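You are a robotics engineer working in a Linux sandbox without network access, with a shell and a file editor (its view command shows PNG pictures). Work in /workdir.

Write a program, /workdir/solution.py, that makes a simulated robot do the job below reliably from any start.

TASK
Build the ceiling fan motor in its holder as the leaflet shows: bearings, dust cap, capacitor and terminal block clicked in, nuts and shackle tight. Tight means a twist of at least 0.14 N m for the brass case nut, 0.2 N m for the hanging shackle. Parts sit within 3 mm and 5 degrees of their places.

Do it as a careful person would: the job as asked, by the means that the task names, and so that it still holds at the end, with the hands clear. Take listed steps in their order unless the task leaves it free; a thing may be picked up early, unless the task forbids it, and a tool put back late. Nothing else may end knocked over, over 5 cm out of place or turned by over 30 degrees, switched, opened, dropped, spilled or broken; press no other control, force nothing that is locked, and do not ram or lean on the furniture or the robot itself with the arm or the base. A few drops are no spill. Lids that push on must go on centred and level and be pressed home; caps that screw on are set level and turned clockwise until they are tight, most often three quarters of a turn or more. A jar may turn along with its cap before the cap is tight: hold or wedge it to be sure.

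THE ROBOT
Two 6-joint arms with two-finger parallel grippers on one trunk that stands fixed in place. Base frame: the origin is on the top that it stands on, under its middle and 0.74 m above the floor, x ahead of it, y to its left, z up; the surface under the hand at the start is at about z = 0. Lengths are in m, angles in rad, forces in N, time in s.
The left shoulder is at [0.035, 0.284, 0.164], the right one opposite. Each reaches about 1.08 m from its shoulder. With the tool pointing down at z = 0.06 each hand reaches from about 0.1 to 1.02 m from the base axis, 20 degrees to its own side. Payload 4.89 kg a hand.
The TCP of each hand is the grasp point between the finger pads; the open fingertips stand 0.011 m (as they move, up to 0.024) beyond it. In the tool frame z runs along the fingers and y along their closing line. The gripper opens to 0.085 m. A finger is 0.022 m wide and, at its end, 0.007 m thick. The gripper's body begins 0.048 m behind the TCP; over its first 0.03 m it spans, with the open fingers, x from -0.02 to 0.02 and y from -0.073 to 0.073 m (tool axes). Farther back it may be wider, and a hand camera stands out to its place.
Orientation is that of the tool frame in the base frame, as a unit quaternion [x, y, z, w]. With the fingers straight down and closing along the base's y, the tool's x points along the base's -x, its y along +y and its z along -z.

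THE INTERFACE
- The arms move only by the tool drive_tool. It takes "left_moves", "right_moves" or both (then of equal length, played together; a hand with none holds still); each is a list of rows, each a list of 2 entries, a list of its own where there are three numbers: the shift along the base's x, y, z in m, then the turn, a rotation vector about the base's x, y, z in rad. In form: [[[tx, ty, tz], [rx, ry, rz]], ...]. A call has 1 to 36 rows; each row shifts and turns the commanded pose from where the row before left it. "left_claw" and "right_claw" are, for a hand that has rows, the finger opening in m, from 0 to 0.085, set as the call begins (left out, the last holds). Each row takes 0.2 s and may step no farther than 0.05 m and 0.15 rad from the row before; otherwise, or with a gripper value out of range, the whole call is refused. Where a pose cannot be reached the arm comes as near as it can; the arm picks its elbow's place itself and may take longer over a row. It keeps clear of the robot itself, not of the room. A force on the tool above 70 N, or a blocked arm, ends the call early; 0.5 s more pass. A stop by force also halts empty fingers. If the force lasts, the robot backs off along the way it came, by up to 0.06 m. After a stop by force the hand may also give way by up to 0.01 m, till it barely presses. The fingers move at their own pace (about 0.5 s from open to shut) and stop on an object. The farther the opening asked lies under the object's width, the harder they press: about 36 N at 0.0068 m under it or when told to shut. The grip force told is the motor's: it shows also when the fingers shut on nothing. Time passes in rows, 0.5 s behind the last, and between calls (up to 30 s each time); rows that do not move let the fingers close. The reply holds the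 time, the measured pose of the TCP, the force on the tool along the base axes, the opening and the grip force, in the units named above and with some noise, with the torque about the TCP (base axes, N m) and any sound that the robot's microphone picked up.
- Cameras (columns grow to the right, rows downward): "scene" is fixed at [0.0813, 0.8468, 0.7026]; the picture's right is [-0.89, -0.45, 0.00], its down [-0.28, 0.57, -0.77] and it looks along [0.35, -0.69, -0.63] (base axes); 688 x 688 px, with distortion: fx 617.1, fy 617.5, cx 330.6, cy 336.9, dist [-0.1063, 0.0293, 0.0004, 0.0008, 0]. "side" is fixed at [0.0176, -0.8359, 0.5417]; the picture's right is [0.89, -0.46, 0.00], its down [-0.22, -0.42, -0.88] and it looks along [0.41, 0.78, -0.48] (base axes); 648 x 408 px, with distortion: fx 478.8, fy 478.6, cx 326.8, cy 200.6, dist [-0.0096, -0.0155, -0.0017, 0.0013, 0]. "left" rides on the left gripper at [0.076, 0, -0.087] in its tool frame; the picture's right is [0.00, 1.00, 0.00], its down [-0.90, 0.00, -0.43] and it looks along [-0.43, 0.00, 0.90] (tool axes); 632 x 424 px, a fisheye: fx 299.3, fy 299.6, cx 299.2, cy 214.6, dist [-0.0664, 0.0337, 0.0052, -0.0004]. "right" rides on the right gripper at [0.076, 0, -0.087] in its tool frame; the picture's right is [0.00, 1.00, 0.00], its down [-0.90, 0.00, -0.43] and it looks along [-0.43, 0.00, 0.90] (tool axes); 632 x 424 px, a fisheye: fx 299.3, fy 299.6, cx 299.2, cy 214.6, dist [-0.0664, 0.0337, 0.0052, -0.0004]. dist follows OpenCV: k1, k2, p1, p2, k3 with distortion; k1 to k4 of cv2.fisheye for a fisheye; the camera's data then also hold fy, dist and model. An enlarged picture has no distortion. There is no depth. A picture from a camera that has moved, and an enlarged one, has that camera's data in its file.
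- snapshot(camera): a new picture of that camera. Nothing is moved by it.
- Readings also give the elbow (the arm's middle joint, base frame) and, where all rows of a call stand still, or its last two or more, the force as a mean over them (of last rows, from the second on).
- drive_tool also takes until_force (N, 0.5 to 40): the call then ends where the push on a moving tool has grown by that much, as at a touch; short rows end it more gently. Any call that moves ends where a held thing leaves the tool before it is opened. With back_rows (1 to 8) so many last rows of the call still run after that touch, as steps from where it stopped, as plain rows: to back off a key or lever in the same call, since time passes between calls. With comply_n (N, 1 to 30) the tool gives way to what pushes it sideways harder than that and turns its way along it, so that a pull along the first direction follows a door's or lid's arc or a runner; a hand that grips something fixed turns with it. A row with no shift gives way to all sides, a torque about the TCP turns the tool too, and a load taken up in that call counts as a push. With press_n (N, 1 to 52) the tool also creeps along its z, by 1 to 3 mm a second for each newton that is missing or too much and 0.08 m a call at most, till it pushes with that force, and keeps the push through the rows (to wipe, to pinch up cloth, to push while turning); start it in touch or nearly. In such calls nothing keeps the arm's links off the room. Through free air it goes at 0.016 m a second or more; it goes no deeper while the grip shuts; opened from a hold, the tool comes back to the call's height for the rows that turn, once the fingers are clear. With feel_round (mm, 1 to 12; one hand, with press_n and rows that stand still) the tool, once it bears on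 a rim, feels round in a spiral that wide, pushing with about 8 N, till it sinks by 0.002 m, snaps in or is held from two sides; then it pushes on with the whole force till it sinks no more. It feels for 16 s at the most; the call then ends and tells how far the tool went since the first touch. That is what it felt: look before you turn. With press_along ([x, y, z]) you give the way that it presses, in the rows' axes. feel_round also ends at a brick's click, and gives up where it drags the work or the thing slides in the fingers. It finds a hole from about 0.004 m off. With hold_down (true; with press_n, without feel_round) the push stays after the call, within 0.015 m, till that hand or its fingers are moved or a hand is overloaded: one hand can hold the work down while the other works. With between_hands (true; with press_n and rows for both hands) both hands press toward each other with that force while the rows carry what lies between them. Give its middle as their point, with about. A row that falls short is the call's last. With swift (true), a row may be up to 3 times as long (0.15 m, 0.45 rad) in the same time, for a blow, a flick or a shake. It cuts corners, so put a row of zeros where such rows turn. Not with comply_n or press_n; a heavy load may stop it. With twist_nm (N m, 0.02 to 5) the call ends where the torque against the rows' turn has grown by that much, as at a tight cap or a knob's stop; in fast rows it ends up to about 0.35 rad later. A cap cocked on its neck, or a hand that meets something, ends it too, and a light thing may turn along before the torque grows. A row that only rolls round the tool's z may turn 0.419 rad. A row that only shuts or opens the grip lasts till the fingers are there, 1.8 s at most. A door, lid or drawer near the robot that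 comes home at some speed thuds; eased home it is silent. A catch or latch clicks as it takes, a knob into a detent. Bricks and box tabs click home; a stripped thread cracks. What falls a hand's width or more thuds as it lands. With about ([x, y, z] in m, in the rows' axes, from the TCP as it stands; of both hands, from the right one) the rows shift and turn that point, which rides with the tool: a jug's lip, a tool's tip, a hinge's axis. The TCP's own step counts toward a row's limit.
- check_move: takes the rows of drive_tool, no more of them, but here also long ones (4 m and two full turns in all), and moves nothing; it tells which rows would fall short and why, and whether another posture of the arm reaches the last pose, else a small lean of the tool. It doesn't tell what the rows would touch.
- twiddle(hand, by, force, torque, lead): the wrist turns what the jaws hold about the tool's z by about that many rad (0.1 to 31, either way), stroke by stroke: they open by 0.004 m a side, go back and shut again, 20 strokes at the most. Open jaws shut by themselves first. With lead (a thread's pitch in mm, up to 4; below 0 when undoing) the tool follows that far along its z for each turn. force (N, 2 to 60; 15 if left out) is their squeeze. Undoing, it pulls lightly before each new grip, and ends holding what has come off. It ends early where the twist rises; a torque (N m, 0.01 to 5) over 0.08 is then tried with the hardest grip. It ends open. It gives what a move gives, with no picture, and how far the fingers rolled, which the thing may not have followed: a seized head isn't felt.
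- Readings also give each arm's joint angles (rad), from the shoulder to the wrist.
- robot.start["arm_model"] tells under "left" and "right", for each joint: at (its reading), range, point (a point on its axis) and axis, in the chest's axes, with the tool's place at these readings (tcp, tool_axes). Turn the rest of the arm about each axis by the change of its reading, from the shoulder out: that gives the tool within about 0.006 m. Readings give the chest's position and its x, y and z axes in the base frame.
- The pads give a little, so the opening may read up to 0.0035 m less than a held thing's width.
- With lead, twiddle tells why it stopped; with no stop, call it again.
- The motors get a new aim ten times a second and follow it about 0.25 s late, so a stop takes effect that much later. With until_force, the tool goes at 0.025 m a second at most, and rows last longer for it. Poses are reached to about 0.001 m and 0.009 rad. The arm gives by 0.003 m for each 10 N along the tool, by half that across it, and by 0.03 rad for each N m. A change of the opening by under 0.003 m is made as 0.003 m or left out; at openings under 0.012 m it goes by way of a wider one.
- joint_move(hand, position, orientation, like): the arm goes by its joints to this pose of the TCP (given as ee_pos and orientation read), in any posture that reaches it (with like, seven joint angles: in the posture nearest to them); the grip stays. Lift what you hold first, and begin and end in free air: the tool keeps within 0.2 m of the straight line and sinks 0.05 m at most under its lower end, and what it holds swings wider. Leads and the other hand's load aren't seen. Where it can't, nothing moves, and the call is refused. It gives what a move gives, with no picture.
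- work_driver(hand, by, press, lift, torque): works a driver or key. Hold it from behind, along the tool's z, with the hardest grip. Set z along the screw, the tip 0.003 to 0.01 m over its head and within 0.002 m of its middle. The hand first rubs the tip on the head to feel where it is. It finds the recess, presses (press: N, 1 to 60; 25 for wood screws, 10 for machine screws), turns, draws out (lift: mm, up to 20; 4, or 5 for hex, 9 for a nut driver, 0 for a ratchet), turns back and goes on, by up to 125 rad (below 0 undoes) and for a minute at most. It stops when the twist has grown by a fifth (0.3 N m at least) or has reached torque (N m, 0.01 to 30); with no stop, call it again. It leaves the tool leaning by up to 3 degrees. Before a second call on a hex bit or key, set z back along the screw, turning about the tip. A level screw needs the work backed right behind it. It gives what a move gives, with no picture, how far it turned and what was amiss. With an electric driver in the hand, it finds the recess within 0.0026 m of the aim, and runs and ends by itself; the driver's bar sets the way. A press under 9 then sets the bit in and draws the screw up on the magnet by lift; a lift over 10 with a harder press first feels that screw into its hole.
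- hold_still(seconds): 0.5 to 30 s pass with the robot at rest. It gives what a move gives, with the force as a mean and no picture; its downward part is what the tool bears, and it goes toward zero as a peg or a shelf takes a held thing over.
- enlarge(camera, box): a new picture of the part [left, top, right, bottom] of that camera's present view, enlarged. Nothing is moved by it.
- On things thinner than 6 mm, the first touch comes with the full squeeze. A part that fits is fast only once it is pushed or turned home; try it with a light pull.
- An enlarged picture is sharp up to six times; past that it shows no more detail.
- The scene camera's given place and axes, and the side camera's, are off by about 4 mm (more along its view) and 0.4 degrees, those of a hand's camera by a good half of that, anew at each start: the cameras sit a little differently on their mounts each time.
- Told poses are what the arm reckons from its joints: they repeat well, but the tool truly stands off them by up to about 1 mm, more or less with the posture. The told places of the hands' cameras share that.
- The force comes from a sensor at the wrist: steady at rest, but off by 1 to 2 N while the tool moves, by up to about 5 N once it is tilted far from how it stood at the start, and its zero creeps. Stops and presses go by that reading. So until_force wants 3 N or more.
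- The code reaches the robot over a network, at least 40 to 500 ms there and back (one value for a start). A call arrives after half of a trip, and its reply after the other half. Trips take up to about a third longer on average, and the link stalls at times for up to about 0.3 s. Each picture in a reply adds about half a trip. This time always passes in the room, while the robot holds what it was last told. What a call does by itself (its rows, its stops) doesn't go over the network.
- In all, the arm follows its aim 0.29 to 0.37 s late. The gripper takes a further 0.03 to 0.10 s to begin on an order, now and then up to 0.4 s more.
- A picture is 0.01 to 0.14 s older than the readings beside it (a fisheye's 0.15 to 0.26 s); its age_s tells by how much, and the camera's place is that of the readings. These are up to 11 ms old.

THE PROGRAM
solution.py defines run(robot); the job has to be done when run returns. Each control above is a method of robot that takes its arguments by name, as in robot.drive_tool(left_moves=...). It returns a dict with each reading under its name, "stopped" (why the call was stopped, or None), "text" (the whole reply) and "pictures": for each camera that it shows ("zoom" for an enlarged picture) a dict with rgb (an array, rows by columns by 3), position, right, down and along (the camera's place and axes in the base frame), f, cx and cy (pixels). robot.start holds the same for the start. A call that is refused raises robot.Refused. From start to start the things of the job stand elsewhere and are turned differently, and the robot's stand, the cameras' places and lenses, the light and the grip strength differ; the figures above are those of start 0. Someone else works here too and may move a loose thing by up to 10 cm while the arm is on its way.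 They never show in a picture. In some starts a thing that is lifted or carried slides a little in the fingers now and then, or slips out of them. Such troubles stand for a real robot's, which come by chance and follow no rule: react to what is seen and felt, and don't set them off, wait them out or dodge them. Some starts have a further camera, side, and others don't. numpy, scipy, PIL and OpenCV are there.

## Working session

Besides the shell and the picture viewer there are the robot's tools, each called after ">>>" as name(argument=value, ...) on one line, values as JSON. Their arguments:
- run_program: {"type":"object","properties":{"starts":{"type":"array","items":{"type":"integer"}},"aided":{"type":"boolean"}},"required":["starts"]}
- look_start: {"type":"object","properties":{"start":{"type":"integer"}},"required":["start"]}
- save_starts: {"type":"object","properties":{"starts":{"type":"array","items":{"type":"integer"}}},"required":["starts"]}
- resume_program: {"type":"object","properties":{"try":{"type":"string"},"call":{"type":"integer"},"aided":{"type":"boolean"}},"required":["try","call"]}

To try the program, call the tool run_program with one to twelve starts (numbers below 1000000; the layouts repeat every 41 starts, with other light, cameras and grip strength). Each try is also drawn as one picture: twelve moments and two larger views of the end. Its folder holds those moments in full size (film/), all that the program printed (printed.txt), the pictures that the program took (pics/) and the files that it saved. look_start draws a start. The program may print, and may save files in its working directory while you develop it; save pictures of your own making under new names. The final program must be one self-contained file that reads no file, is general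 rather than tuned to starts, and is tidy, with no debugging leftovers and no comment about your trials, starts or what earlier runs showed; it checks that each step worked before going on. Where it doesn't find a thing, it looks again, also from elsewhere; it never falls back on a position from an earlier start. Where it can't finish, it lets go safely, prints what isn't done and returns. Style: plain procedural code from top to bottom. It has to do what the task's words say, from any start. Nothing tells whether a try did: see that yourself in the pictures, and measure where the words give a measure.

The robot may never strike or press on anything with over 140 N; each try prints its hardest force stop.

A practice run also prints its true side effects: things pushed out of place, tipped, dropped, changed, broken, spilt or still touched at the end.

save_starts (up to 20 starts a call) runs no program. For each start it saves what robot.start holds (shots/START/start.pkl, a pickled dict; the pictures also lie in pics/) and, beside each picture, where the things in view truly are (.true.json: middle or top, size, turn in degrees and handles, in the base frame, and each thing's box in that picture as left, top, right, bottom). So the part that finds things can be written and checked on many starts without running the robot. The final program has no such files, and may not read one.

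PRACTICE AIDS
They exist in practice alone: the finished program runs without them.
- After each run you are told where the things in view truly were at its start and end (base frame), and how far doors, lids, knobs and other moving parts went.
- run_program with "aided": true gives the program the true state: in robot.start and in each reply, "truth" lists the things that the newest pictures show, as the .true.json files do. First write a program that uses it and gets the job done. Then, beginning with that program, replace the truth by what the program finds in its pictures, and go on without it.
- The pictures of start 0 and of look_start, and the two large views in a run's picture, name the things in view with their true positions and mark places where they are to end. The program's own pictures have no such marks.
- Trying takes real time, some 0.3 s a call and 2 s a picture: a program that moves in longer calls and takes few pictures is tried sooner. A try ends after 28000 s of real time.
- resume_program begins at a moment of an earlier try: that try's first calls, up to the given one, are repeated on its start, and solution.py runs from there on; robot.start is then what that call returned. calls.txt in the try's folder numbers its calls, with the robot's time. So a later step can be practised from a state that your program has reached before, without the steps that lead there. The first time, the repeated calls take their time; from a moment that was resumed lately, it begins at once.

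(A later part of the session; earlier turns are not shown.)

```bash
cd /workdir; cat src/40_move.py
```

```text
# ---------------------------------------------------------------- keeping clear of things

NEUTRAL = np.array([0.25, -0.05, 1.62, 1.57, 1.571, 0.25])
PARKS = [np.array([q1, -0.2, 1.7, 1.5, 1.571, 0.]) for q1 in (-0.5, -1.5, 0.)]
TRUNK = np.array([(0, 0, z, 0.052) for z in np.arange(0, 0.2, 0.03)] + [(-0.02, 0, z, 0.04) for z in np.arange(0.2, 0.7, 0.05)])
CORNERS = np.array([(i, j, k) for i in (0, 1) for j in (0, 1) for k in (0, 1)])


def box_corners(boxes):
    return boxes[:, CORNERS, [0, 1, 2]]


def surroundings():
    """Points on the leaflet and over the neighbour's things."""
    slope = [(LEAFLET_FOOT + s * (LEAFLET_TOP[0] - LEAFLET_FOOT), s * LEAFLET_TOP[1]) for s in np.linspace(0, 1, 32)]
    points = [(x, y, z) for x, z in slope for y in np.linspace(-LEAFLET_HALF, LEAFLET_HALF, 44)]
    points += [(x, y, z) for x0, z in slope[::2] for x in np.arange(x0, WALL, 0.02) for y in (-LEAFLET_HALF, LEAFLET_HALF)]
    points += [(x, BENCH_SIDES[1] + y, z) for x in np.arange(-0.12, WALL, 0.015)
               for y, z in ((0.02, 0.015), (0.035, 0.03), (0.055, 0.04), (0.08, 0.05), (0.11, 0.06), (0.15, 0.06))]
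    return np.array(points) + W['case']['T'][:3, 3]


def arm_balls(hand, q):
    T, balls = arm_at(hand, q)
    fist = [(0, 0, -0.13, 0.06), (0.075, 0, -0.1, 0.04), (0, 0.035, -0.06, 0.05), (0, -0.035, -0.06, 0.05), (0, 0, -0.01, 0.06)]
    return np.vstack([balls, np.c_[moved(T, np.array(fist)[:, :3]), np.array(fist)[:, 3]]])


def scene(hand, without=(), park=None):
    """What the hand has to keep clear of, with the other arm where it is or at a parking place."""
    other = OTHER[hand]
    clouds = [cloud_of(thing) for thing in W['things'] if not any(thing is gone for gone in (*without, *W['held'].values()))]
    points = np.vstack(clouds + [W['surroundings']])
    return dict(points=np.ascontiguousarray(points.T, np.float32), tree=cKDTree(points, balanced_tree=False),
                balls=np.vstack([arm_balls(other, joints_of(other) if park is None else PARKS[park]), TRUNK]))


def hand_gap(T, boxes, points, most):
    """The room, up to most, between the hand and the points (3 rows). All but the pads need 2 mm more."""
    back = inverse(T).astype(np.float32)
    local = back[:3, :3] @ points + back[:3, 3:]
    x, y, z = local
    near = (abs(y) < boxes[:, 1, 1].max() + most) & (z < 0.025 + most) & (z > -0.16 - most)
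    near &= (abs(x) < 0.021 + most) | ((z < most - 0.079) & (abs(x - 0.0215) < 0.08 + most))
    gaps = box_gaps(boxes, local[:, near].T).min(1, initial=most + 0.002)
    return min(gaps[:2].min(), gaps[2:].min() - 0.002)


def arm_room(hand, T, boxes, around, q=None):
    """The room that the arm has to spare at this pose against itself, the other arm and the wall; None if it has none."""
    q = joints_for(hand, T) if q is None else q
    if q is None:
        return None
    balls = arm_at(hand, q)[1]
    others = around['balls']
    fist = (box_gaps(boxes, moved(inverse(T), others[:, :3])) - others[:, 3]).min()
    reach = max((balls[:, 0] + balls[:, 3]).max(), moved(T, box_corners(boxes))[..., 0].max())
    room = min(own_gap(T, balls, boxes) - 0.022, min(fist, ball_gap(balls[4:], others)) - 0.025, W['wall'] - reach - 0.01,
               (balls[20:, 2] - balls[20:, 3]).min() - 0.015,
               (around['tree'].query(balls[20:, :3], distance_upper_bound=0.1)[0] - balls[20:, 3]).min() - 0.01)
    return room if room >= 0 else None


def room_at(T, boxes, around, load=None, most=0.025):
    """The room, up to most, between the things and the hand with its load (points in the tool's frame)."""
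    heights = moved(T, box_corners(boxes))[..., 2].min(1)
    room = min(hand_gap(T, boxes, around['points'], most), heights[2:].min() + 0.003, heights[:2].min() + 0.01)
    if load is not None:
        points = moved(T, load)
        room = min(room, around['tree'].query(points, distance_upper_bound=most)[0].min(), points[:, 2].min())
    return room


# ---------------------------------------------------------------- moving

def call(name, **arguments):
    reply = getattr(W['robot'], name)(**arguments)
    if 'left_ee_pos' in reply:
        W['reading'], W['pictured'] = reply, {}
        W['heard'] = W['heard'] or 'snap' in reply['text'] or 'click' in reply['text']
    return reply


def tool(hand):
    """The tool's pose: from its camera's place if a picture has just been taken, which is the steadier, else as read."""
    reading = W['reading']
    read = frame(reading[hand + '_ee_pos'] + np.mean(W['misread'][hand], 0),
                 Rotation.from_quat(reading[hand + '_orientation']).as_matrix())
    return shifted(W['pictured'].get(hand, read), W['offset'][hand])


def joints_of(hand):
    q = np.array(W['reading'][hand + '_joint angles'])
    return np.delete(q, 2)


def opening(hand):
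    return W['reading'][hand + '_width']


def grip_force(hand):
    return W['reading'][hand + '_grasp_force']


def force_on(hand):
    return np.array(W['reading'][hand + '_ft_force'])


def apart(A, B):
    """The distance and the angle between two poses."""
    return norm(B[:3, 3] - A[:3, 3]), norm(rotvec(B[:3, :3] @ A[:3, :3].T))


def straight(A, B, step=0.03):
    turn = rotvec(B[:3, :3] @ A[:3, :3].T)
    count = int(max(norm(B[:3, 3] - A[:3, 3]) / step, norm(turn) / min(0.12, 12 * step))) + 1
    return [shifted(turned(A, s * turn), s * (B[:3, 3] - A[:3, 3])) for s in np.arange(1, count + 1) / count]


def rows_for(poses):
    return [[(B[:3, 3] - A[:3, 3]).tolist(), rotvec(B[:3, :3] @ A[:3, :3].T).tolist()] for A, B in zip(poses, poses[1:])]


def drive(hand, poses, claw=None, wait=0, **options):
    """Drives the tool through the poses and then waits some rows. Tells why it stopped short, if it did."""
    rows = rows_for([W['aim'][hand]] + list(poses)) + [STILL] * wait
    if claw is not None:
        options[hand + '_claw'] = float(np.clip(claw, 0, 0.085))
    for first in range(0, len(rows), 36):
        stopped = call('drive_tool', **{hand + '_moves': rows[first:first + 36]}, **options)['stopped']
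        if stopped:
            break
    if len(poses):
        W['aim'][hand] = poses[-1]
    off, askew = apart(W['aim'][hand], tool(hand))
    if stopped or 'press_n' in options or (off > 0.004 or askew > 0.04):
        W['aim'][hand] = tool(hand)
    return stopped


def glide(hand, T, step=0.02, **options):
    return drive(hand, straight(W['aim'][hand], T, step), **options)


def settle(hand, T, step=0.01):
    """Corrects the tool's pose in free air if it is read clearly off."""
    if apart(tool(hand), T)[0] > 0.0008:
        W['aim'][hand] = tool(hand)
        glide(hand, T, step, wait=1)


def by_joints(hand, stops):
    """Poses through the stops with all joints turning evenly; None if out of reach."""
    poses = []
    for A, B in zip(stops, stops[1:]):
        a, b = joints_for(hand, A), joints_for(hand, B)
        if a is None or b is None:
            return None
        count = int(max(np.abs(b - a).max() / 0.1, *(np.array(apart(A, B)) / (0.03, 0.1)))) + 1
        corners = [A] + [arm_at(hand, a + (b - a) * s)[0] for s in np.arange(1, count) / count] + [B]
        poses += [T for C, D in zip(corners, corners[1:]) for T in straight(C, D, 0.042)]
    return poses


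def load_of(hand):
    thing = W['held'].get(hand)
    return thing and moved(thing['grip'], thinned(form_of(thing)['cloud'], 200))


def route(hand, A, B, boxes, around, load=None):
    """A clear way from A to B, over the top of things where need be, or None."""
    def clear(poses, least):
        fine = [T for C, D in zip(poses, poses[1:]) for T in straight(C, D, 0.022)]
        return all(arm_room(hand, T, boxes, around) is not None and room_at(T, boxes, around, load) >= least
                   for T in fine[-2::-1])

    def raised(T, z):
        return shifted(T, max(0., z - T[2, 3]) * UP)

    ends = [room_at(T, boxes, around, load) - 0.002 for T in (A, B)]
    roll = joints_of(hand)[5]
    middles = [arm_at(hand, np.r_[q1, NEUTRAL[1:5], turn])[0] for turn in (roll, 0) for q1 in (NEUTRAL[0], -0.3, 0.8)]
    for middle in [None] + middles:
        for height in (0, 0.1, 0.16, 0.22, 0.28, 0.34):
            stops = [raised(A, height)] + [middle] * (middle is not None) + [raised(B, height)]
            across = by_joints(hand, stops)
            if across is None:
                continue
            least = min(0.018, *ends) if apart(A, B)[0] < 0.12 and height == 0 else 0.018
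            if clear(stops[:1] + across, least) and clear([A, stops[0]], min(0.01, ends[0])) and clear([B, stops[-1]], min(0.01, ends[1])):
                return straight(A, stops[0]) * int(height > A[2, 3]) + across + straight(stops[-1], B) * int(height > B[2, 3])
    return None


def travel(hand, T, claw=None, wait=1):
    """Takes the hand, with what it holds, through free air to the pose."""
    widths = [opening(hand)] + [claw] * (claw is not None)
    poses = route(hand, W['aim'][hand], T, hand_boxes(max(widths), min(widths)), scene(hand), load_of(hand))
    if poses is None:
        raise Trouble(f'no clear way for the {hand} hand')
    W['parked'][hand] = None
    stopped = drive(hand, poses, claw, wait)
    if stopped or apart(tool(hand), T)[0] > 0.004:
        raise Trouble(f'the {hand} hand stopped on its way: {stopped}')


def make_way(hand, park):
    """Parks the other arm, so that this one can work."""
    other = OTHER[hand]
    if W['parked'][other] != park:
        if W['parked'][hand] is None and not W['held'].get(hand):
            travel(hand, arm_at(hand, PARKS[0])[0], wait=0)
            W['parked'][hand] = 0
        travel(other, arm_at(other, PARKS[park])[0], wait=0)
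        W['parked'][other] = park


# ---------------------------------------------------------------- the hands' cameras

def camera_frame(picture):
    return frame(picture['position'], Rotation.from_matrix(np.c_[picture['right'], picture['down'], picture['along']]).as_matrix())


def note_camera(hand, picture):
    """Learns from a picture's data where the tool stands, and how far off its readings are."""
    W['pictured'][hand] = camera_frame(picture) @ inverse(frame(CAMERA_AT, CAMERA_AXES))
    W['misread'][hand].append(W['pictured'][hand][:3, 3] - W['reading'][hand + '_ee_pos'])
    aim, T = W['aim'].get(hand, tool(hand)), tool(hand)
    W['aim'][hand] = shifted(turned(aim, 0.4 * rotvec(T[:3, :3] @ aim[:3, :3].T)), 0.4 * (T - aim)[:3, 3])


def place_camera(pic):
    """Sets where the picture was taken from, with the camera's mount as it is known now."""
    T = shifted(pic['told'] @ W['mount'][pic['hand']], W['offset'][pic['hand']])
    pic.update(eye=T[:3, 3], axes=T[:3, :3].T)


def hand_faces(hand):
    boxes = hand_boxes(opening(hand))[:9]
    faces = [brick(*(box.T.ravel() / MM), 'any')[0] for box in boxes]
    quads = [np.stack([g, np.roll(g, -1, 1), np.roll(g, (-1, -1), (0, 1)), np.roll(g, -1, 0)], 2)[:3] for g in faces]
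    return moved(tool(hand), np.reshape(quads, (-1, 4, 3)))


def photo(hand, point, size):
    """An enlarged picture of what lies within size of the point."""
    lens = W['lens'][hand]
    v = moved(inverse(tool(hand) @ frame(CAMERA_AT, CAMERA_AXES) @ W['mount'][hand]), np.asarray(point))
    angle = np.arctan2(norm(v[:2]), v[2])
    uv = unit(v[:2]) * lens['f'] * angle * np.polyval([*lens['dist'][::-1], 1], angle ** 2) + (lens['cx'], lens['cy'])
    half = int(np.clip(lens['f'] * np.arctan2(size, norm(v)), 50, 170))
    u, v = np.clip(uv.round(), half, np.array(lens['rgb'].shape[1::-1]) - half).astype(int).tolist()
    picture = call('enlarge', camera=hand, box=[u - half, v - half, u + half, v + half])['pictures']['zoom']
    note_camera(hand, picture)
    pic = dict(rgb=np.ascontiguousarray(picture['rgb']), told=camera_frame(picture), f=float(picture['f']), hand=hand,
               centre=np.array([picture['cx'], picture['cy']], float), screens=[hand_faces(hand)], layers={})
    place_camera(pic)
    return pic


def view_pose(R, point, distance, slant):
    """The pose with axes R from which the camera sees the point at that angle from the fingers' direction."""
    return frame(point - R @ (CAMERA_AT + distance * np.array([-np.sin(slant), 0, np.cos(slant)])), R)


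def measure_mount(hand, pics):
    """Finds how the camera sits on its mount, from pictures of the case."""
    form, case = W['shapes']['case'], W['case']['T']
    prior = np.diag(np.array([8 * MM, 8 * MM, 0.2 * MM, 0.001, 0.001, 0.02] + [3 * MM] * 3 + [0.006] * 3) ** -2.)
    drift = np.zeros(12)
    for reach in (None, None, 1.5, 1., 0.7, 0.5, 0.35, 0.25, 0.25):
        rows, middle = [], moved(case, form['middle'])
        for pic in pics:
            if reach is None:
                shift = search(form, [case], [pic], 0.015)[0][1][:3, 3] - case[:3, 3]
                way = unit(np.cross(middle - pic['eye'], pic['axes'][:2]))
                points, offset, weight = np.array([middle] * 2), way @ shift, np.full(2, 0.02)
            else:
                points, way, offset, weight = edge_offsets(form, case, pic, reach * MM)
            rows.append(np.c_[way, np.cross(points - middle, way), -way @ pic['axes'].T,
                              -np.cross(points - pic['eye'], way) @ pic['axes'].T, offset, weight])
        rows = np.vstack(rows)
        step = robust_step(rows[:, :12], rows[:, 12], rows[:, 13], (reach or 8) * MM, prior, drift)
        drift += step
        case = shifted(turned(case, step[3:6], middle), step[:3])
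        W['mount'][hand] = W['mount'][hand] @ frame(step[6:9], rot(step[9:]))
        for pic in pics:
            place_camera(pic)
    return case
```

```bash
cd /workdir; cat src/50_look.py
```

```text
# ---------------------------------------------------------------- looking round

SEARCH_ORDER = [['cover'], ['canopy'], ['stator'], ['rotor ring'], ['carrier plate'],
                ['blue bearing', 'red bearing', 'dust cap'], ['washer'],
                ['capacitor', 'shackle', 'terminal block', 'sleeve', 'spacer', 'nut']]
KEYED = ('cover', 'carrier plate', 'terminal block', 'shackle')
PIECE_OF = {'shaft': ('stator',), 'stud': ('case',), 'stud in washer': ('case', 'washer')}
REVERSIBLE = ('red bearing', 'blue bearing', 'spacer', 'sleeve', 'washer')


def begin(robot):
    W.clear()
    W.update(robot=robot, reading=robot.start, shapes=build_shapes(), things=[], held={}, bench={}, aim={}, lens={},
             pictured={}, misread={}, mount={}, offset={}, parked={}, last_seen=np.zeros(3), heard=False,
             surroundings=np.array([[2., 0, 0]]), wall=1.)
    for hand in HANDS:
        W['misread'][hand], W['mount'][hand], W['offset'][hand], W['parked'][hand] = [], np.eye(4), np.zeros(3), None
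        W['lens'][hand] = (robot.start if hand in robot.start['pictures'] else call('snapshot', camera=hand))['pictures'][hand]
        note_camera(hand, W['lens'][hand])


def measure_bench(hand, pics):
    tone = np.vstack([tones(pic['rgb'][::4, ::4]).reshape(-1, 3) for pic in pics])
    W['bench'][hand] = np.median(tone[(tone[:, 1] > 0.1) & (tone[:, 2] > 0.1)], 0)
    for pic in pics:
        pic['layers'].clear()


def from_above(hand, x, y):
    """A wide picture of the bench round this place."""
    lean, back = (0.35, 0.) if x < 0.33 else (0., 0.07)
    travel(hand, view_pose(downward(np.pi, lean), np.array([x - back, y, 0.41]), 0, 0), claw=0.085)
    return photo(hand, (x, y, 0), 0.2)


def find_holder():
    """Finds the case in its holder, and measures on it the cameras' mounts and how the two arms' readings differ."""
    cases = {}
    for hand in HANDS:
        make_way(hand, 0)
        for x, y in ((0.36, -0.03), (0.42, 0.1), (0.42, -0.15)):
            pic = from_above(hand, x, y)
            measure_bench(hand, [pic])
            W.pop('case', None)
            found = [thing for thing in find(['case'], [pic], []) if thing['score'] > 0.45]
            if found:
                break
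        else:
            raise Trouble('the case is nowhere to be seen')
        W['case'] = found[0]
        W['surroundings'], W['wall'] = surroundings(), W['case']['T'][0, 3] + WALL
        middle, pics = W['case']['T'][:3, 3] + 0.03 * UP, []
        for height, yaws in ((0.21, (0, -1.6, 1.6)), (0.1, (2.2, 0, -2.2))):
            for yaw in yaws:
                travel(hand, frame(middle + height * UP, downward(np.pi + yaw)))
                pics.append(photo(hand, middle, 0.092))
        cases[hand] = measure_mount(hand, pics)
    middle = np.mean([T[:3, 3] for T in cases.values()], 0) * [1, 1, 0]
    for hand in HANDS:
        W['offset'][hand] = middle - cases[hand][:3, 3]
        W['aim'][hand] = shifted(W['aim'][hand], W['offset'][hand])
    W['case']['T'] = frame(middle, rot(np.mean([heading(T[:3, 0]) for T in cases.values()]) * UP))
    W['things'] = [W['case'], dict(kind='holder', T=W['case']['T'])]


def survey_places(shift=0.):
    """Each hand's places for pictures from above that together show the whole bench."""
    x, y, _ = W['case']['T'][:3, 3]
    return [(hand, ahead + shift, y + columns[i] + shift * MIRROR[hand][1])
            for hand, columns in (('left', (0.05, 0.3)), ('right', (-0.17, -0.4)))
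            for ahead, i in ((0.22, 0), (x + 0.15, 0), (x + 0.2, 1), (0.27, 1))]


def survey_pictures():
    pics = []
    for hand in HANDS[::-1]:
        make_way(hand, 1)
        taken = [from_above(*place) for place in survey_places() if place[0] == hand]
        measure_bench(hand, taken)
        pics += taken
    return pics


def add_found(wanted, pics):
    """Looks for the wanted kinds in the pictures and notes them as loose parts."""
    for group in SEARCH_ORDER:
        if group == ['washer'] and not any(thing['kind'] == 'tray' for thing in W['things']):
            washers = find(['washer'] * 2, pics, W['things'])
            W['things'] += find(['tray'], pics, W['things'] + washers) + find(['stand'], pics, W['things'])
        W['things'] += [dict(thing, loose=True) for thing in find([kind for kind in wanted if kind in group], pics, W['things'])]


def forget(thing):
    W['things'] = [other for other in W['things'] if other is not thing]


def screened(pic, thing):
    """The picture, with the other things that hide some of this one noted as its screens."""
    points, screens = thinned(cloud_of(thing), 60), pic['screens'][:1]
    for other in W['things']:
        near = norm(middle_of(other) - middle_of(thing)) < form_of(other)['size'] + form_of(thing)['size'] + 0.06
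        if near and other is not thing and other['kind'] not in PIECE_OF.get(thing['kind'], ()):
            faces = moved(other['T'], form_of(other)['faces'])
            if hidden(pic['eye'], points + 0.001 * UP, faces).mean() > 0.03:
                screens = screens + [faces]
    return dict(pic, screens=screens)


def unobstructed(eye, thing):
    """The share of the thing that no other thing hides from there."""
    points, share = thinned(cloud_of(thing), 30) + 0.002 * UP, 1.
    line = np.linspace(middle_of(thing), eye, 12)
    for other in W['things']:
        if other is not thing and norm(line - middle_of(other)).min() < form_of(other)['size'] + form_of(thing)['size']:
            share -= hidden(moved(inverse(other['T']), eye), moved(inverse(other['T']), points), form_of(other)['faces']).mean()
    return share


def hand_costs(point):
    """How far it goes against the grain to use each hand at this point."""
    return {hand: 3 * max(0., point[1] * MIRROR[hand][1] + 0.03) + 0.15 * (W['parked'][hand] is not None) for hand in HANDS}


def close_ups(thing, size, hand=None):
    """Two pictures of the thing from near by, from directions that differ."""
    point, boxes = middle_of(thing), hand_boxes(0.085)
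    distance = 0.185 + 0.8 * size
    options = []
    for side, cost in hand_costs(point).items():
        for park in range(len(PARKS)) if hand in (None, side) else ():
            for yaw in np.arange(12) * np.pi / 6:
                for lean in (0, 0.3, 0.55, 0.8):
                    away = abs(rotvec(downward(yaw) @ tool(side)[:3, :3].T)[2])
                    away += 8 * abs(thing['T'][:3, 2] @ level(yaw + np.pi / 2)) ** 2 * (thing['kind'] == 'capacitor')
                    options.append((cost + 0.3 * (W['parked'][OTHER[side]] != park) + 0.1 * away + lean, side, park, yaw, lean))
    best, arounds = None, {}
    for cost, side, park, yaw, lean in sorted(options):
        if best and cost > best[0]:
            break
        poses = [view_pose(downward(yaw, lean), point, distance, slant) for slant in (lean * 0.6 - 0.08, lean * 0.3 + 0.5)]
        around = arounds.setdefault((side, park), None) or scene(side, park=park)
        arounds[side, park] = around
        if all(arm_room(side, T, boxes, around) is not None and room_at(T, boxes, around) > 0.02 for T in poses):
            cost += 2 * sum(1 - unobstructed(moved(T, CAMERA_AT), thing) for T in poses)
            best = min(best or (np.inf,), (cost, side, park, poses), key=lambda item: item[0])
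    if best is None:
        raise Trouble(f"no view of the {thing['kind']}")
    _, side, park, poses = best
    make_way(side, park)
    pics = []
    for T in poses:
        travel(side, T, claw=0.085)
        pics.append(photo(side, point, size))
    return pics


def leaning_axes(kind):
    """All ways a part may lie or lean, some 15 degrees apart."""
    tips = [np.zeros(3)] + [level(a * 2 * np.pi / n) * angle for angle, n in ((0.27, 6), (0.55, 12), (0.8, 12)) for a in range(n)]
    kept, round_part = [], kind not in ('shackle', 'terminal block')
    for tip in tips if round_part else tips[:7]:
        for way, period, _ in KINDS[kind][3][:None if round_part else 1]:
            for R in rest_axes(way, period):
                R = rot(tip) @ R
                nearest = max((abs(R[:, 2] @ K[:, 2]) if kind in REVERSIBLE else R[:, 2] @ K[:, 2] for K in kept), default=0)
                if not round_part or nearest < 0.975:
                    kept.append(R)
    return kept


def best_pose(kind, axes, middle, pics, reach, tries):
    """The best match in the pictures of a part with one of these axes, round the middle: (score, pose)."""
    form = W['shapes'][kind]
    poses = [frame(middle - R @ form['middle'], R) for R in axes]
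    best = (-1, None)
    for _, T in search(form, poses, pics, reach, 0.8 * MM, np.arange(-14, 15, 2) * MM)[:tries]:
        T = search(form, [T], pics, 2 * MM, 0.5 * MM, np.arange(-3, 4) * MM)[0][1]
        T = fit(form, T, pics, (2, 2, 2, 6, 6, 6), reaches=(1.5, 1, 0.7, 0.5, 0.35, 0.25))
        best = max(best, (match(form, T, pics), T), key=lambda item: item[0])
    return best


def lay_flat(thing, pics):
    """Puts a part that was measured as lying nearly flat on something exactly so."""
    form, T = form_of(thing), thing['T']
    ups = [rot(way)[2] * sign for way, _, _ in KINDS[thing['kind']][3] for sign in (1, -1)]
    if thing['kind'] not in KEYED and len(ups) > 2:
        ups.append(unit(T[2, :3] * (1, 1, 0)))
    up = max(ups, key=lambda up: up @ T[2, :3])
    if up @ T[2, :3] > np.cos(0.07):
        T = turned(T, swing(T[:3, :3] @ up, UP), middle_of(thing))
        low = (form['cloud'] @ up).min() + T[2, 3]
        others = [other for other in W['things'] if other is not thing]
        drop = min((z - low for z in supports(middle_of(thing), others)), key=abs)
        T = shifted(T, drop * UP * (abs(drop) < 0.0025))
        thing['T'] = fit(form, T, pics, (1, 1, 0.02, 0.02, 0.02, 2), reaches=(0.7, 0.5, 0.35, 0.25))


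def turned_to_marks(marks, T, pics, span):
    """The pose turned about its own axis, by up to span degrees, to where the pictures show its holes or studs."""
    form = W['shapes'][marks]
    poses = [T @ frame(R=rot(angle * UP)) for angle in np.radians(np.arange(-span, span + 0.1, 0.5))]
    T = max(poses, key=lambda T: sum(match_map(form, T, pic, shrink_for(pic, T, 0.7 * MM), 0)[0, 0] for pic in pics))
    return fit(form, T, pics, (0.01, 0.01, 0.01, 0.01, 0.01, 1), T[:3, :3], reaches=(0.7, 0.5, 0.35))


def red_end_first(T, pics):
    """The capacitor's pose, or that pose end for end, whichever has its red end where the pictures show it."""
    form = W['shapes']['capacitor']

    def merit(T):
        redness = 0
        for pic in pics:
            uv, paint, area = painted(form, T, pic, 2000)
            red = paint == list(PAINTS).index('copper')
            if red.any():
                redness += slide_sum(layer(pic, 1, 'copper'), uv[red], area[red, None], 1, 0)[0, 0] - 0.5 * area[red].sum()
        return match(form, T, pics) + redness / (20 * MM) ** 2

    return max((T, fit(form, T @ frame(38 * MM * UP, rot(ON_HEAD)), pics, (1, 1, 1, 2, 2, 2))), key=merit)


def inspect(thing):
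    """Measures a loose part's pose, and its kind, from near by. Tells whether it was there."""
    kind, middle, small = thing['kind'], middle_of(thing), form_of(thing)['size'] < 0.04
    pics = close_ups(thing, form_of(thing)['size'] + 0.016)
    pics = [screened(pic, thing) if small else pic for pic in pics]
    axes = [rot([0, 0, yaw]) @ thing['T'][:3, :3] for yaw in (0, -0.15, 0.15)]
    score, T = best_pose(kind, axes, middle, pics, 0.01, 2)
    if score < 0.72 and small:
        for other in ('nut', 'spacer') if kind in ('nut', 'spacer') else (kind,):
            rival = best_pose(other, leaning_axes(other), middle, pics, 0.012, 6)
            if rival[0] > score + 0.02:
                (score, T), kind = rival, other
    if score < 0.42:
        return False
    if kind != thing['kind']:
        doubles = [other for other in W['things'] if other.get('loose') and other['kind'] == kind and not other.get('sure')]
        if doubles:
            min(doubles, key=lambda other: other['score'])['kind'] = thing['kind']
    thing.update(kind=kind, T=red_end_first(T, pics) if kind == 'capacitor' else T, score=score, sure=True)
    lay_flat(thing, pics)
    if kind == 'cover':
        thing['T'] = turned_to_marks('holes', thing['T'], pics, 60)
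    return True


def confirmed(thing, kind):
    """Inspects a part, and forgets it if it is not there. Tells whether it is there and of this kind."""
    W['last_seen'] = middle_of(thing)
    if not inspect(thing):
        forget(thing)
        return False
    return thing['kind'] == kind


def locate(kind):
    """A loose part of this kind, measured from near by. If none is where it was, the bench is searched again."""
    for _ in range(4):
        known = [thing for thing in W['things'] if thing['kind'] == kind and thing.get('loose')]
        if known:
            thing = max(known, key=lambda thing: thing['score'] + (thing['T'][2, 2] > 0.95) + thing.get('chosen', 0))
            if confirmed(thing, kind):
                return thing
    phantoms, near = [], W['last_seen']
    for shift in (0, 0.06):
        pics = []
        for hand, x, y in sorted(survey_places(shift), key=lambda place: norm(near[:2] - place[1:])):
            make_way(hand, 1)
            pics.append(from_above(hand, x, y))
            last = len(pics) == 8
            for _ in range(3 if last else 1):
                for thing in find([kind], pics if last else pics[-1:], W['things'] + phantoms):
                    log('found again', kind, round(thing['score'], 2), mm(middle_of(thing)))
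                    if last or thing['score'] > 0.5:
                        phantoms.append(dict(thing))
                        W['things'].append(thing)
                        thing['loose'] = True
                        if confirmed(thing, kind):
                            return thing
    raise Lost(f'the {kind} cannot be found')
```

```bash
cd /workdir; cat src/60_grip.py src/70_handle.py
```

```text
# ---------------------------------------------------------------- choosing a grip

# Of each part, in mm: half its width at the grip, the stretch of its height that the pads may touch and how low they
# may reach as it is fitted. Then in degrees the least, the best and the greatest lean of the hand for fitting it.
GRIPS = {'red bearing': (16, 0, 10, 5, (-30, 10, 50)),
         'rotor ring': (6.2, 3, 17, 9, (-30, 0, 30)),
         'stator': (4.9, 116, 148, 100, (-50, 0, 50)),
         'spacer': (10.7, 0, 14, 3, (-60, 40, 60)),
         'cover': (22, 25, 36.5, 26.5, (30, 40, 60)),
         'washer': (8, 0, 2, -4.5, (-20, 0, 30)),
         'nut': (9.9, 16, 28, 14, (0, 0, 0)),
         'blue bearing': (17.5, 0, 11, 5, (20, 40, 60)),
         'dust cap': (25, 0, 11, 1.5, (20, 40, 60)),
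         'carrier plate': (9.4, 11, 27.8, 11.5, (0, 30, 60)),
         'terminal block': (15, 0, 11.5, 6, (-40, 0, 40)),
         'capacitor': (12.6, 18, 38, 18, (-50, 0, 50)),
         'sleeve': (9.4, 8, 27, 8, (0, 30, 60)),
         'canopy': (14.8, 56, 68, 57.5, (0, 30, 50)),
         'shackle': (16.2, 32, 53, 28, (0, 0, 0))}
FINGER_ROOM = 0.004
STEEPEST = np.radians(62)


def stations(kind, T):
    """Where the part can be gripped: a frame whose y is the closing line, the width, and the length along z to touch."""
    half, low, high = np.array(GRIPS[kind][:3]) * MM
    middle, found = (low + high) / 2 * UP, []
    for yaw in range(0, 360, 90 if kind in ('terminal block', 'shackle') else 15):
        R = rot(np.radians(yaw) * UP)
        width = {'terminal block': 0.0154, 'shackle': 0.0266}.get(kind, 2 * half) if yaw % 180 else 2 * half
        for out in (0.0537, -0.0537) if kind == 'rotor ring' else (0,):
            found.append((frame(middle + out * R[:, 1], R), width, high - low))
    if abs(T[2, 2]) < 0.5 and kind in ('nut', 'spacer', 'sleeve', 'capacitor', 'shackle'):
        length, up = W['shapes'][kind]['height'], unit(T[2, :3] * [1, 1, 0])
        found += [(frame(length / 2 * UP, np.c_[cross(way, up), way, up]), length, 0.01) for way in (UP, -UP)]
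    return found


def seat_pads(S, width, length, lean, floors, aside):
    """The tool's pose on the part that gives the pads the longest touch at a station, and that length.

    floors: planes (normal, height) in the part's frame that the pads stay above."""
    R, tip = S[:3, :3] @ downward(0, lean), finger_reach(width)
    x, z = (grid.ravel() * MM for grid in np.meshgrid(np.arange(-12, 12.1), np.arange(-15, 40, 0.5)))
    corners = box_corners(hand_boxes(width + 2 * FINGER_ROOM, width)[:2]).reshape(-1, 3)
    along = np.linspace(-0.5, 0.5, 25) * length
    touch = length * np.mean((abs(x[:, None] + along * np.sin(lean)) < 0.0095)
                             & (abs(z[:, None] - along * np.cos(lean) - tip + 0.019) < 0.0165), 1)
    for normal, height in floors:
        n = normal @ R
        touch *= (corners @ n).min() - x * n[0] - z * n[2] + normal @ S[:3, 3] > height - 1e-5
    i = np.argmax(touch - 0.2 * abs(x - aside) + 0.1 * z * (touch > 0))
    return frame(S[:3, 3] - R @ (x[i], 0, z[i]), R), touch[i]


def grips_on(thing, fitting):
    """All grips on the part as it lies, each with a cost. With fitting, only those with which it can be fitted."""
    kind, form, grips = thing['kind'], form_of(thing), []
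    floor, (least, best, most) = GRIPS[kind][3] * MM, GRIPS[kind][4]
    ground = cloud_of(thing)[:, 2].min() + (floor if kind == 'washer' else 0.0015)
    flipped = turned(thing['T'], thing['T'][:3, 0] * np.pi, middle_of(thing))
    for T in (thing['T'], flipped) if kind in REVERSIBLE else (thing['T'],):
        seats = {}
        for S, width, length in stations(kind, T):
            slope = abs(T[2, :3] @ S[:3, 1])
            for lean in range(least, most + 1, 10) if fitting else range(-170, 181, 10):
                steep = np.pi - tilt_of(T[:3, :3] @ S[:3, :3] @ downward(0, np.radians(lean)))
                if steep > STEEPEST or slope > 0.6 or (S[2, 2] < 0.9 and fitting):
                    continue
                for rise in (0,) if kind == 'washer' else (0, 0.005):
                    floors = [(T[2, :3], ground + rise - T[2, 3]), (UP, floor) if fitting else (UP, 0.0015 - (abs(lean) > 62))]
                    key = (lean, rise, width, *np.round(T[2, :3] @ S[:3, :3], 2))
                    if key not in seats:
                        G, touch = seat_pads(S, width, length, np.radians(lean), floors, -0.004 * (kind == 'washer'))
                        seats[key] = inverse(S) @ G, touch
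                    G, touch = seats[key]
                    if touch > min(0.002, 0.4 * length):
                        cost = 0.3 * steep ** 2 + 2 * slope + 20 * rise + 0.004 / (touch + 0.002) + 0.01 * abs(lean - best) * fitting
                        grips.append(dict(cost=cost, T=T, S=S, G=S @ G, width=width, lean=lean))
    return grips


def boxes_for(grip):
    return hand_boxes(grip['width'] + 2 * FINGER_ROOM, grip['width'])


def hover_height(thing, T, width):
    """How far the hand has to rise from its grip for the fingertips to be well above the part."""
    tips = moved(T, box_corners(hand_boxes(width)[:2]))[..., 2].min()
    return max(cloud_of(thing)[:, 2].max() - tips + 0.012, 0.03)


def crowding(room):
    """The cost of having so little room."""
    return np.inf if room < 0.0007 else 0.0015 / room


def hand_cost(T, boxes, around):
    """The cost, for its lack of room, of the hand's coming straight down to this pose."""
    cost = 0
    for z in (0, 0.012, 0.03):
        if cost < np.inf:
            cost = max(cost, crowding(room_at(shifted(T, z * UP), boxes, around, most=0.01)))
    return cost


def arm_fits(hand, T, boxes, around, rise):
    return all(arm_room(hand, shifted(T, z * UP), boxes, around) is not None for z in (0, rise))


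def best_goal(hand, grip, goals, around):
    """Of the (cost, pose) goals for the part the one that suits this grip best: (cost, pose of the tool)."""
    boxes, options, best = boxes_for(grip), [], (np.inf, None)
    for cost, goal in goals:
        T = goal @ grip['G']
        q = joints_for(hand, T)
        if q is not None:
            options.append((cost + 0.1 * abs(q[5]) + 0.1 * abs(q[4] - np.pi / 2), T))
    for cost, T in sorted(options, key=lambda option: option[0]):
        if cost + crowding(0.008) < best[0]:
            cost += hand_cost(T, boxes, around)
            if cost < best[0] and arm_fits(hand, T, boxes, around, 0.09):
                best = (cost, T)
    return best


def plan_grip(thing, goals_for, fitting):
    """The best hand and grip to take the part from where it lies to one of its goals; None if there is none."""
    arounds = {(hand, park): scene(hand, [thing], park) for hand in HANDS for park in range(len(PARKS))}
    own, costs = np.float32(thinned(form_of(thing)['cloud'], 1500).T), hand_costs(middle_of(thing))
    options = [(grip['cost'] + costs[hand] + 0.3 * (W['parked'][OTHER[hand]] != park), hand, park, grip)
               for grip in grips_on(thing, fitting) for hand, park in arounds]
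    ends, best = {}, dict(cost=np.inf)
    for cost, hand, park, grip in sorted(options, key=lambda option: option[0]):
        G, T, boxes, around = grip['G'], grip['T'] @ grip['G'], boxes_for(grip), arounds[hand, park]
        key = (hand, park, *np.round(np.r_[inverse(G)[:3, 3] * 10, G[2, :3], G[0, :3] * (thing['kind'] in KEYED)], 3))
        if cost + grip.get('crowding', 0.15) + ends.get(key, (0.3,))[0] >= best['cost']:
            continue
        if 'crowding' not in grip:
            nearly_shut = hand_boxes(grip['width'] + 2 * FINGER_ROOM, grip['width'] + 0.003)
            grip['crowding'] = hand_cost(T, boxes, around) if hand_gap(G, nearly_shut, own, 0.002) > 0.0005 else np.inf
        cost += grip['crowding']
        if cost < best['cost'] and arm_fits(hand, T, boxes, around, hover_height(thing, T, grip['width'])):
            if key not in ends:
                ends[key] = best_goal(hand, grip, goals_for(hand, grip, around), around)
            if cost + ends[key][0] < best['cost']:
                best = dict(grip, hand=hand, park=park, goal=ends[key][1] @ inverse(G), cost=cost + ends[key][0])
    return best if 'hand' in best else None


def free_spots(thing):
    """For each hand the places on the bench with the most room for setting the part down."""
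    tree, spots = cKDTree(scene('right', [thing])['points'][:2].T), {}
    grid = np.array([(x, y, 0) for x in np.arange(0.2, 0.63, 0.015) for y in np.arange(-0.5, 0.45, 0.015)])
    grid = grid[[within_reach('part', spot + (0.06, 0, 0)) and within_reach('part', spot - (0, 0.05, 0)) for spot in grid]]
    room = tree.query(grid[:, :2])[0] - form_of(thing)['size']
    for hand in HANDS:
        reach = norm((grid * MIRROR[hand] - SHOULDER)[:, :2])
        cost = (0.015 / np.clip(room, 1e-4, 0.06) + 5 * np.maximum(0, abs(reach - 0.48) - 0.12) + 0.5 * norm(grid - middle_of(thing))
                + 3 * np.maximum(0, (grid * MIRROR[hand])[:, 1] - 0.1))
        spots[hand] = []
        for i in np.argsort(cost):
            if len(spots[hand]) < 3 and room[i] > 0.012 and all(norm(grid[i] - spot) > 0.06 for _, spot in spots[hand]):
                spots[hand].append((cost[i], grid[i]))
    return spots


def plan_move(thing):
    """A plan to set the part down at a free place: upright, or else on its side so that it can be stood up next."""
    kind, spots, boxes = thing['kind'], free_spots(thing), hand_boxes(0.04)
    places = {}
    for hand in HANDS:
        around = scene(hand, [thing], 0)
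        places[hand] = [(cost, spot, R) for cost, spot in spots[hand] for R in rest_axes(UPRIGHT, 360, 30)]
        for cost, spot, R in list(places[hand]) if len(KINDS[kind][3]) > 1 else ():
            T = frame(spot + 0.03 * UP, R @ downward(np.pi, 0.6))
            if hand_cost(T, boxes, around) < 0.2 and arm_fits(hand, T, boxes, around, 0.05):
                places[hand] += [(cost + 3, spot, R @ rot(ON_SIDE) @ rot(turn * UP)) for turn in (0, np.pi)]

    def goals_for(hand, grip, around):
        S = grip['S'][:3, :3]
        roll = rot(-heading(S[:, 0] if S[2, 2] > 0.9 else S[:, 2]) * UP)
        return [(cost, resting(kind, R @ roll, spot)) for cost, spot, R in places[hand]
                if (R @ roll @ grip['G'][:3, :3])[2, 2] < -np.cos(STEEPEST) and abs(R[2] @ roll @ S[:, 1]) < 0.1]

    return plan_grip(thing, goals_for, False)


# ---------------------------------------------------------------- picking up and setting down

def lower(hand, T, force=5, step=0.002):
    """Lowers the tool to the pose, or till it meets something. Tells how far above the pose it has ended."""
    glide(hand, T, step, until_force=force)
    return tool(hand)[2, 3] - T[2, 3]


def rise(hand, height, **options):
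    return glide(hand, shifted(W['aim'][hand], height * UP), 0.012, **options)


def set_fingers(hand, width):
    drive(hand, [], claw=width, wait=4)


def shut_on(hand, kind):
    """Grips a part: a washer gently, lest it flips, and the rubber sleeve so lightly that it stays round."""
    if kind == 'sleeve':
        for width in (0.0184, 0.018, 0.0176, 0.0172):
            set_fingers(hand, width)
            log('sleeve', mm(width), mm(opening(hand)), grip_force(hand))
            if grip_force(hand) > 1.5:
                break
            set_fingers(hand, 0.023)
    else:
        for width in (0.0175, 0.0135) if kind == 'washer' else (0,):
            set_fingers(hand, width)


def holding(hand):
    """Makes sure that the part is still between the fingers."""
    if abs(opening(hand) - W['held'][hand]['width']) > 0.0025 or grip_force(hand) < 1:
        raise Missing(f"the {W['held'][hand]['kind']} has left the fingers")


def pick_up(thing, plan):
    hand, form, wide = plan['hand'], form_of(thing), plan['width'] + 2 * FINGER_ROOM
    thing['T'] = plan['T']
    height = hover_height(thing, thing['T'] @ plan['G'], plan['width'])
    make_way(hand, plan['park'])
    travel(hand, shifted(thing['T'] @ plan['G'], height * UP), claw=wide, wait=2)
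    pics = [screened(photo(hand, middle_of(thing), form['size'] + 0.01), thing)]
    score, found = search(form, [thing['T']], pics, 0.008, 0.5 * MM)[0]
    T = fit(form, thing['T'], pics, (1, 1, 0.2, 0.3, 0.3, 2), reaches=(1, 0.7, 0.5, 0.35))
    log('hover', thing['kind'], pics[0]['name'], round(score, 2), round(match(form, T, pics), 2), 'search', mm(found[:3, 3] - thing['T'][:3, 3]), 'fit', mm(T[:3, 3] - thing['T'][:3, 3]), deg(rotvec(T[:3, :3] @ thing['T'][:3, :3].T)))
    if score < 0.3 or apart(found, thing['T'])[0] > 0.003:
        raise Missing(f"the {thing['kind']} has been moved")
    thing['T'], grasp = T, T @ plan['G']
    heights = [height, *np.arange(height - 0.002, 0.01, -0.004), 0.008, 0.006, 0.004, 0.002, 0]
    if drive(hand, [shifted(grasp, z * UP) for z in heights], until_force=6) and apart(tool(hand), grasp)[0] > 0.002:
        rise(hand, height)
        raise Missing(f"the fingers met something at the {thing['kind']}")
    settle(hand, grasp)
    off = moved(inverse(tool(hand)), grasp[:3, 3])
    shut_on(hand, thing['kind'])
    log('gripped', mm(off), 'width', mm(opening(hand)), mm(plan['width']), W['reading'][hand + '_grasp_force'], force_on(hand))
    if not -0.007 < opening(hand) - plan['width'] < 0.003 or grip_force(hand) < 1:
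        set_fingers(hand, wide)
        rise(hand, height)
        raise Missing(f"the fingers missed the {thing['kind']}")
    thing.update(grip=shifted(inverse(plan['G']), 0.5 * off * (1, 0, 1)), width=opening(hand), wide=wide)
    W['held'][hand] = thing
    rise(hand, 0.045, wait=1)
    holding(hand)


def look_in_hand(hand):
    """Measures how the part sits in the fingers, also where it has slid or turned in them."""
    thing = W['held'][hand]
    holding(hand)
    form, T, closing = form_of(thing), tool(hand) @ thing['grip'], tool(hand)[:3, 1]
    middle = moved(T, form['middle'])
    pics = [photo(hand, middle, form['size'] + 0.012)]
    ray = unit(middle - pics[0]['eye'])
    axes = np.c_[unit(cross(closing, ray)), closing, unit(ray - closing * (ray @ closing))]
    large, reaches = form['size'] > 0.04, (1.5, 1, 0.7, 0.5, 0.35, 0.25)
    F = fit(form, T, pics, (1, 2, 0.3 if large else 0.03, 0.3, 0.5 if large else 0.1, 0.3), axes, reaches)
    poses = [shifted(turned(T, angle * closing, middle), -drop * UP)
             for angle in np.radians(np.arange(-30, 31, 3)) for drop in (-0.003, 0, 0.003, 0.006, 0.01)]
    slid = max((fit(form, S, pics, (2, 2, 1 if large else 0.2, 1, 3, 1), axes, reaches)
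                for _, S in search(form, poses, pics, 0.003, 0.5 * MM)[:8]), key=lambda S: evidence(form, S, pics))
    for name, S in (('in hand', F), ('  slid', slid)):
        log(name, pics[0]['name'], round(match(form, T, pics), 2), round(match(form, S, pics), 2), round(evidence(form, S, pics)), mm((moved(S, form['middle']) - middle) @ tool(hand)[:3, :3]), deg(rotvec(S[:3, :3] @ T[:3, :3].T) @ tool(hand)[:3, :3]))
    if match(form, slid, pics) > match(form, F, pics) + 0.1 and evidence(form, slid, pics) > 1.3 * evidence(form, F, pics):
        F = slid
    if thing['kind'] == 'cover':
        F = turned_to_marks('holes', F, pics, 5)
    thing['grip'] = inverse(tool(hand)) @ F


def carrying(hand, T):
    """The pose of the tool that puts the part it holds at this pose."""
    return T @ inverse(W['held'][hand]['grip'])


def let_go(hand):
    """Opens the fingers and notes where the part is."""
    thing = W['held'].pop(hand)
    thing['T'] = tool(hand) @ thing['grip']
    set_fingers(hand, thing['wide'])
    return thing


def set_down(hand, T):
    travel(hand, carrying(hand, shifted(T, 0.03 * UP)))
    look_in_hand(hand)
    lower(hand, carrying(hand, shifted(T, 0.005 * UP)), 5, 0.003)
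    short = lower(hand, carrying(hand, shifted(T, -0.004 * UP)), 3.5, 0.001)
    log('set down', mm(short - 0.004))
    thing = let_go(hand)
    thing.update(T=T, sure=False)
    rise(hand, hover_height(thing, tool(hand), thing['wide']))
```

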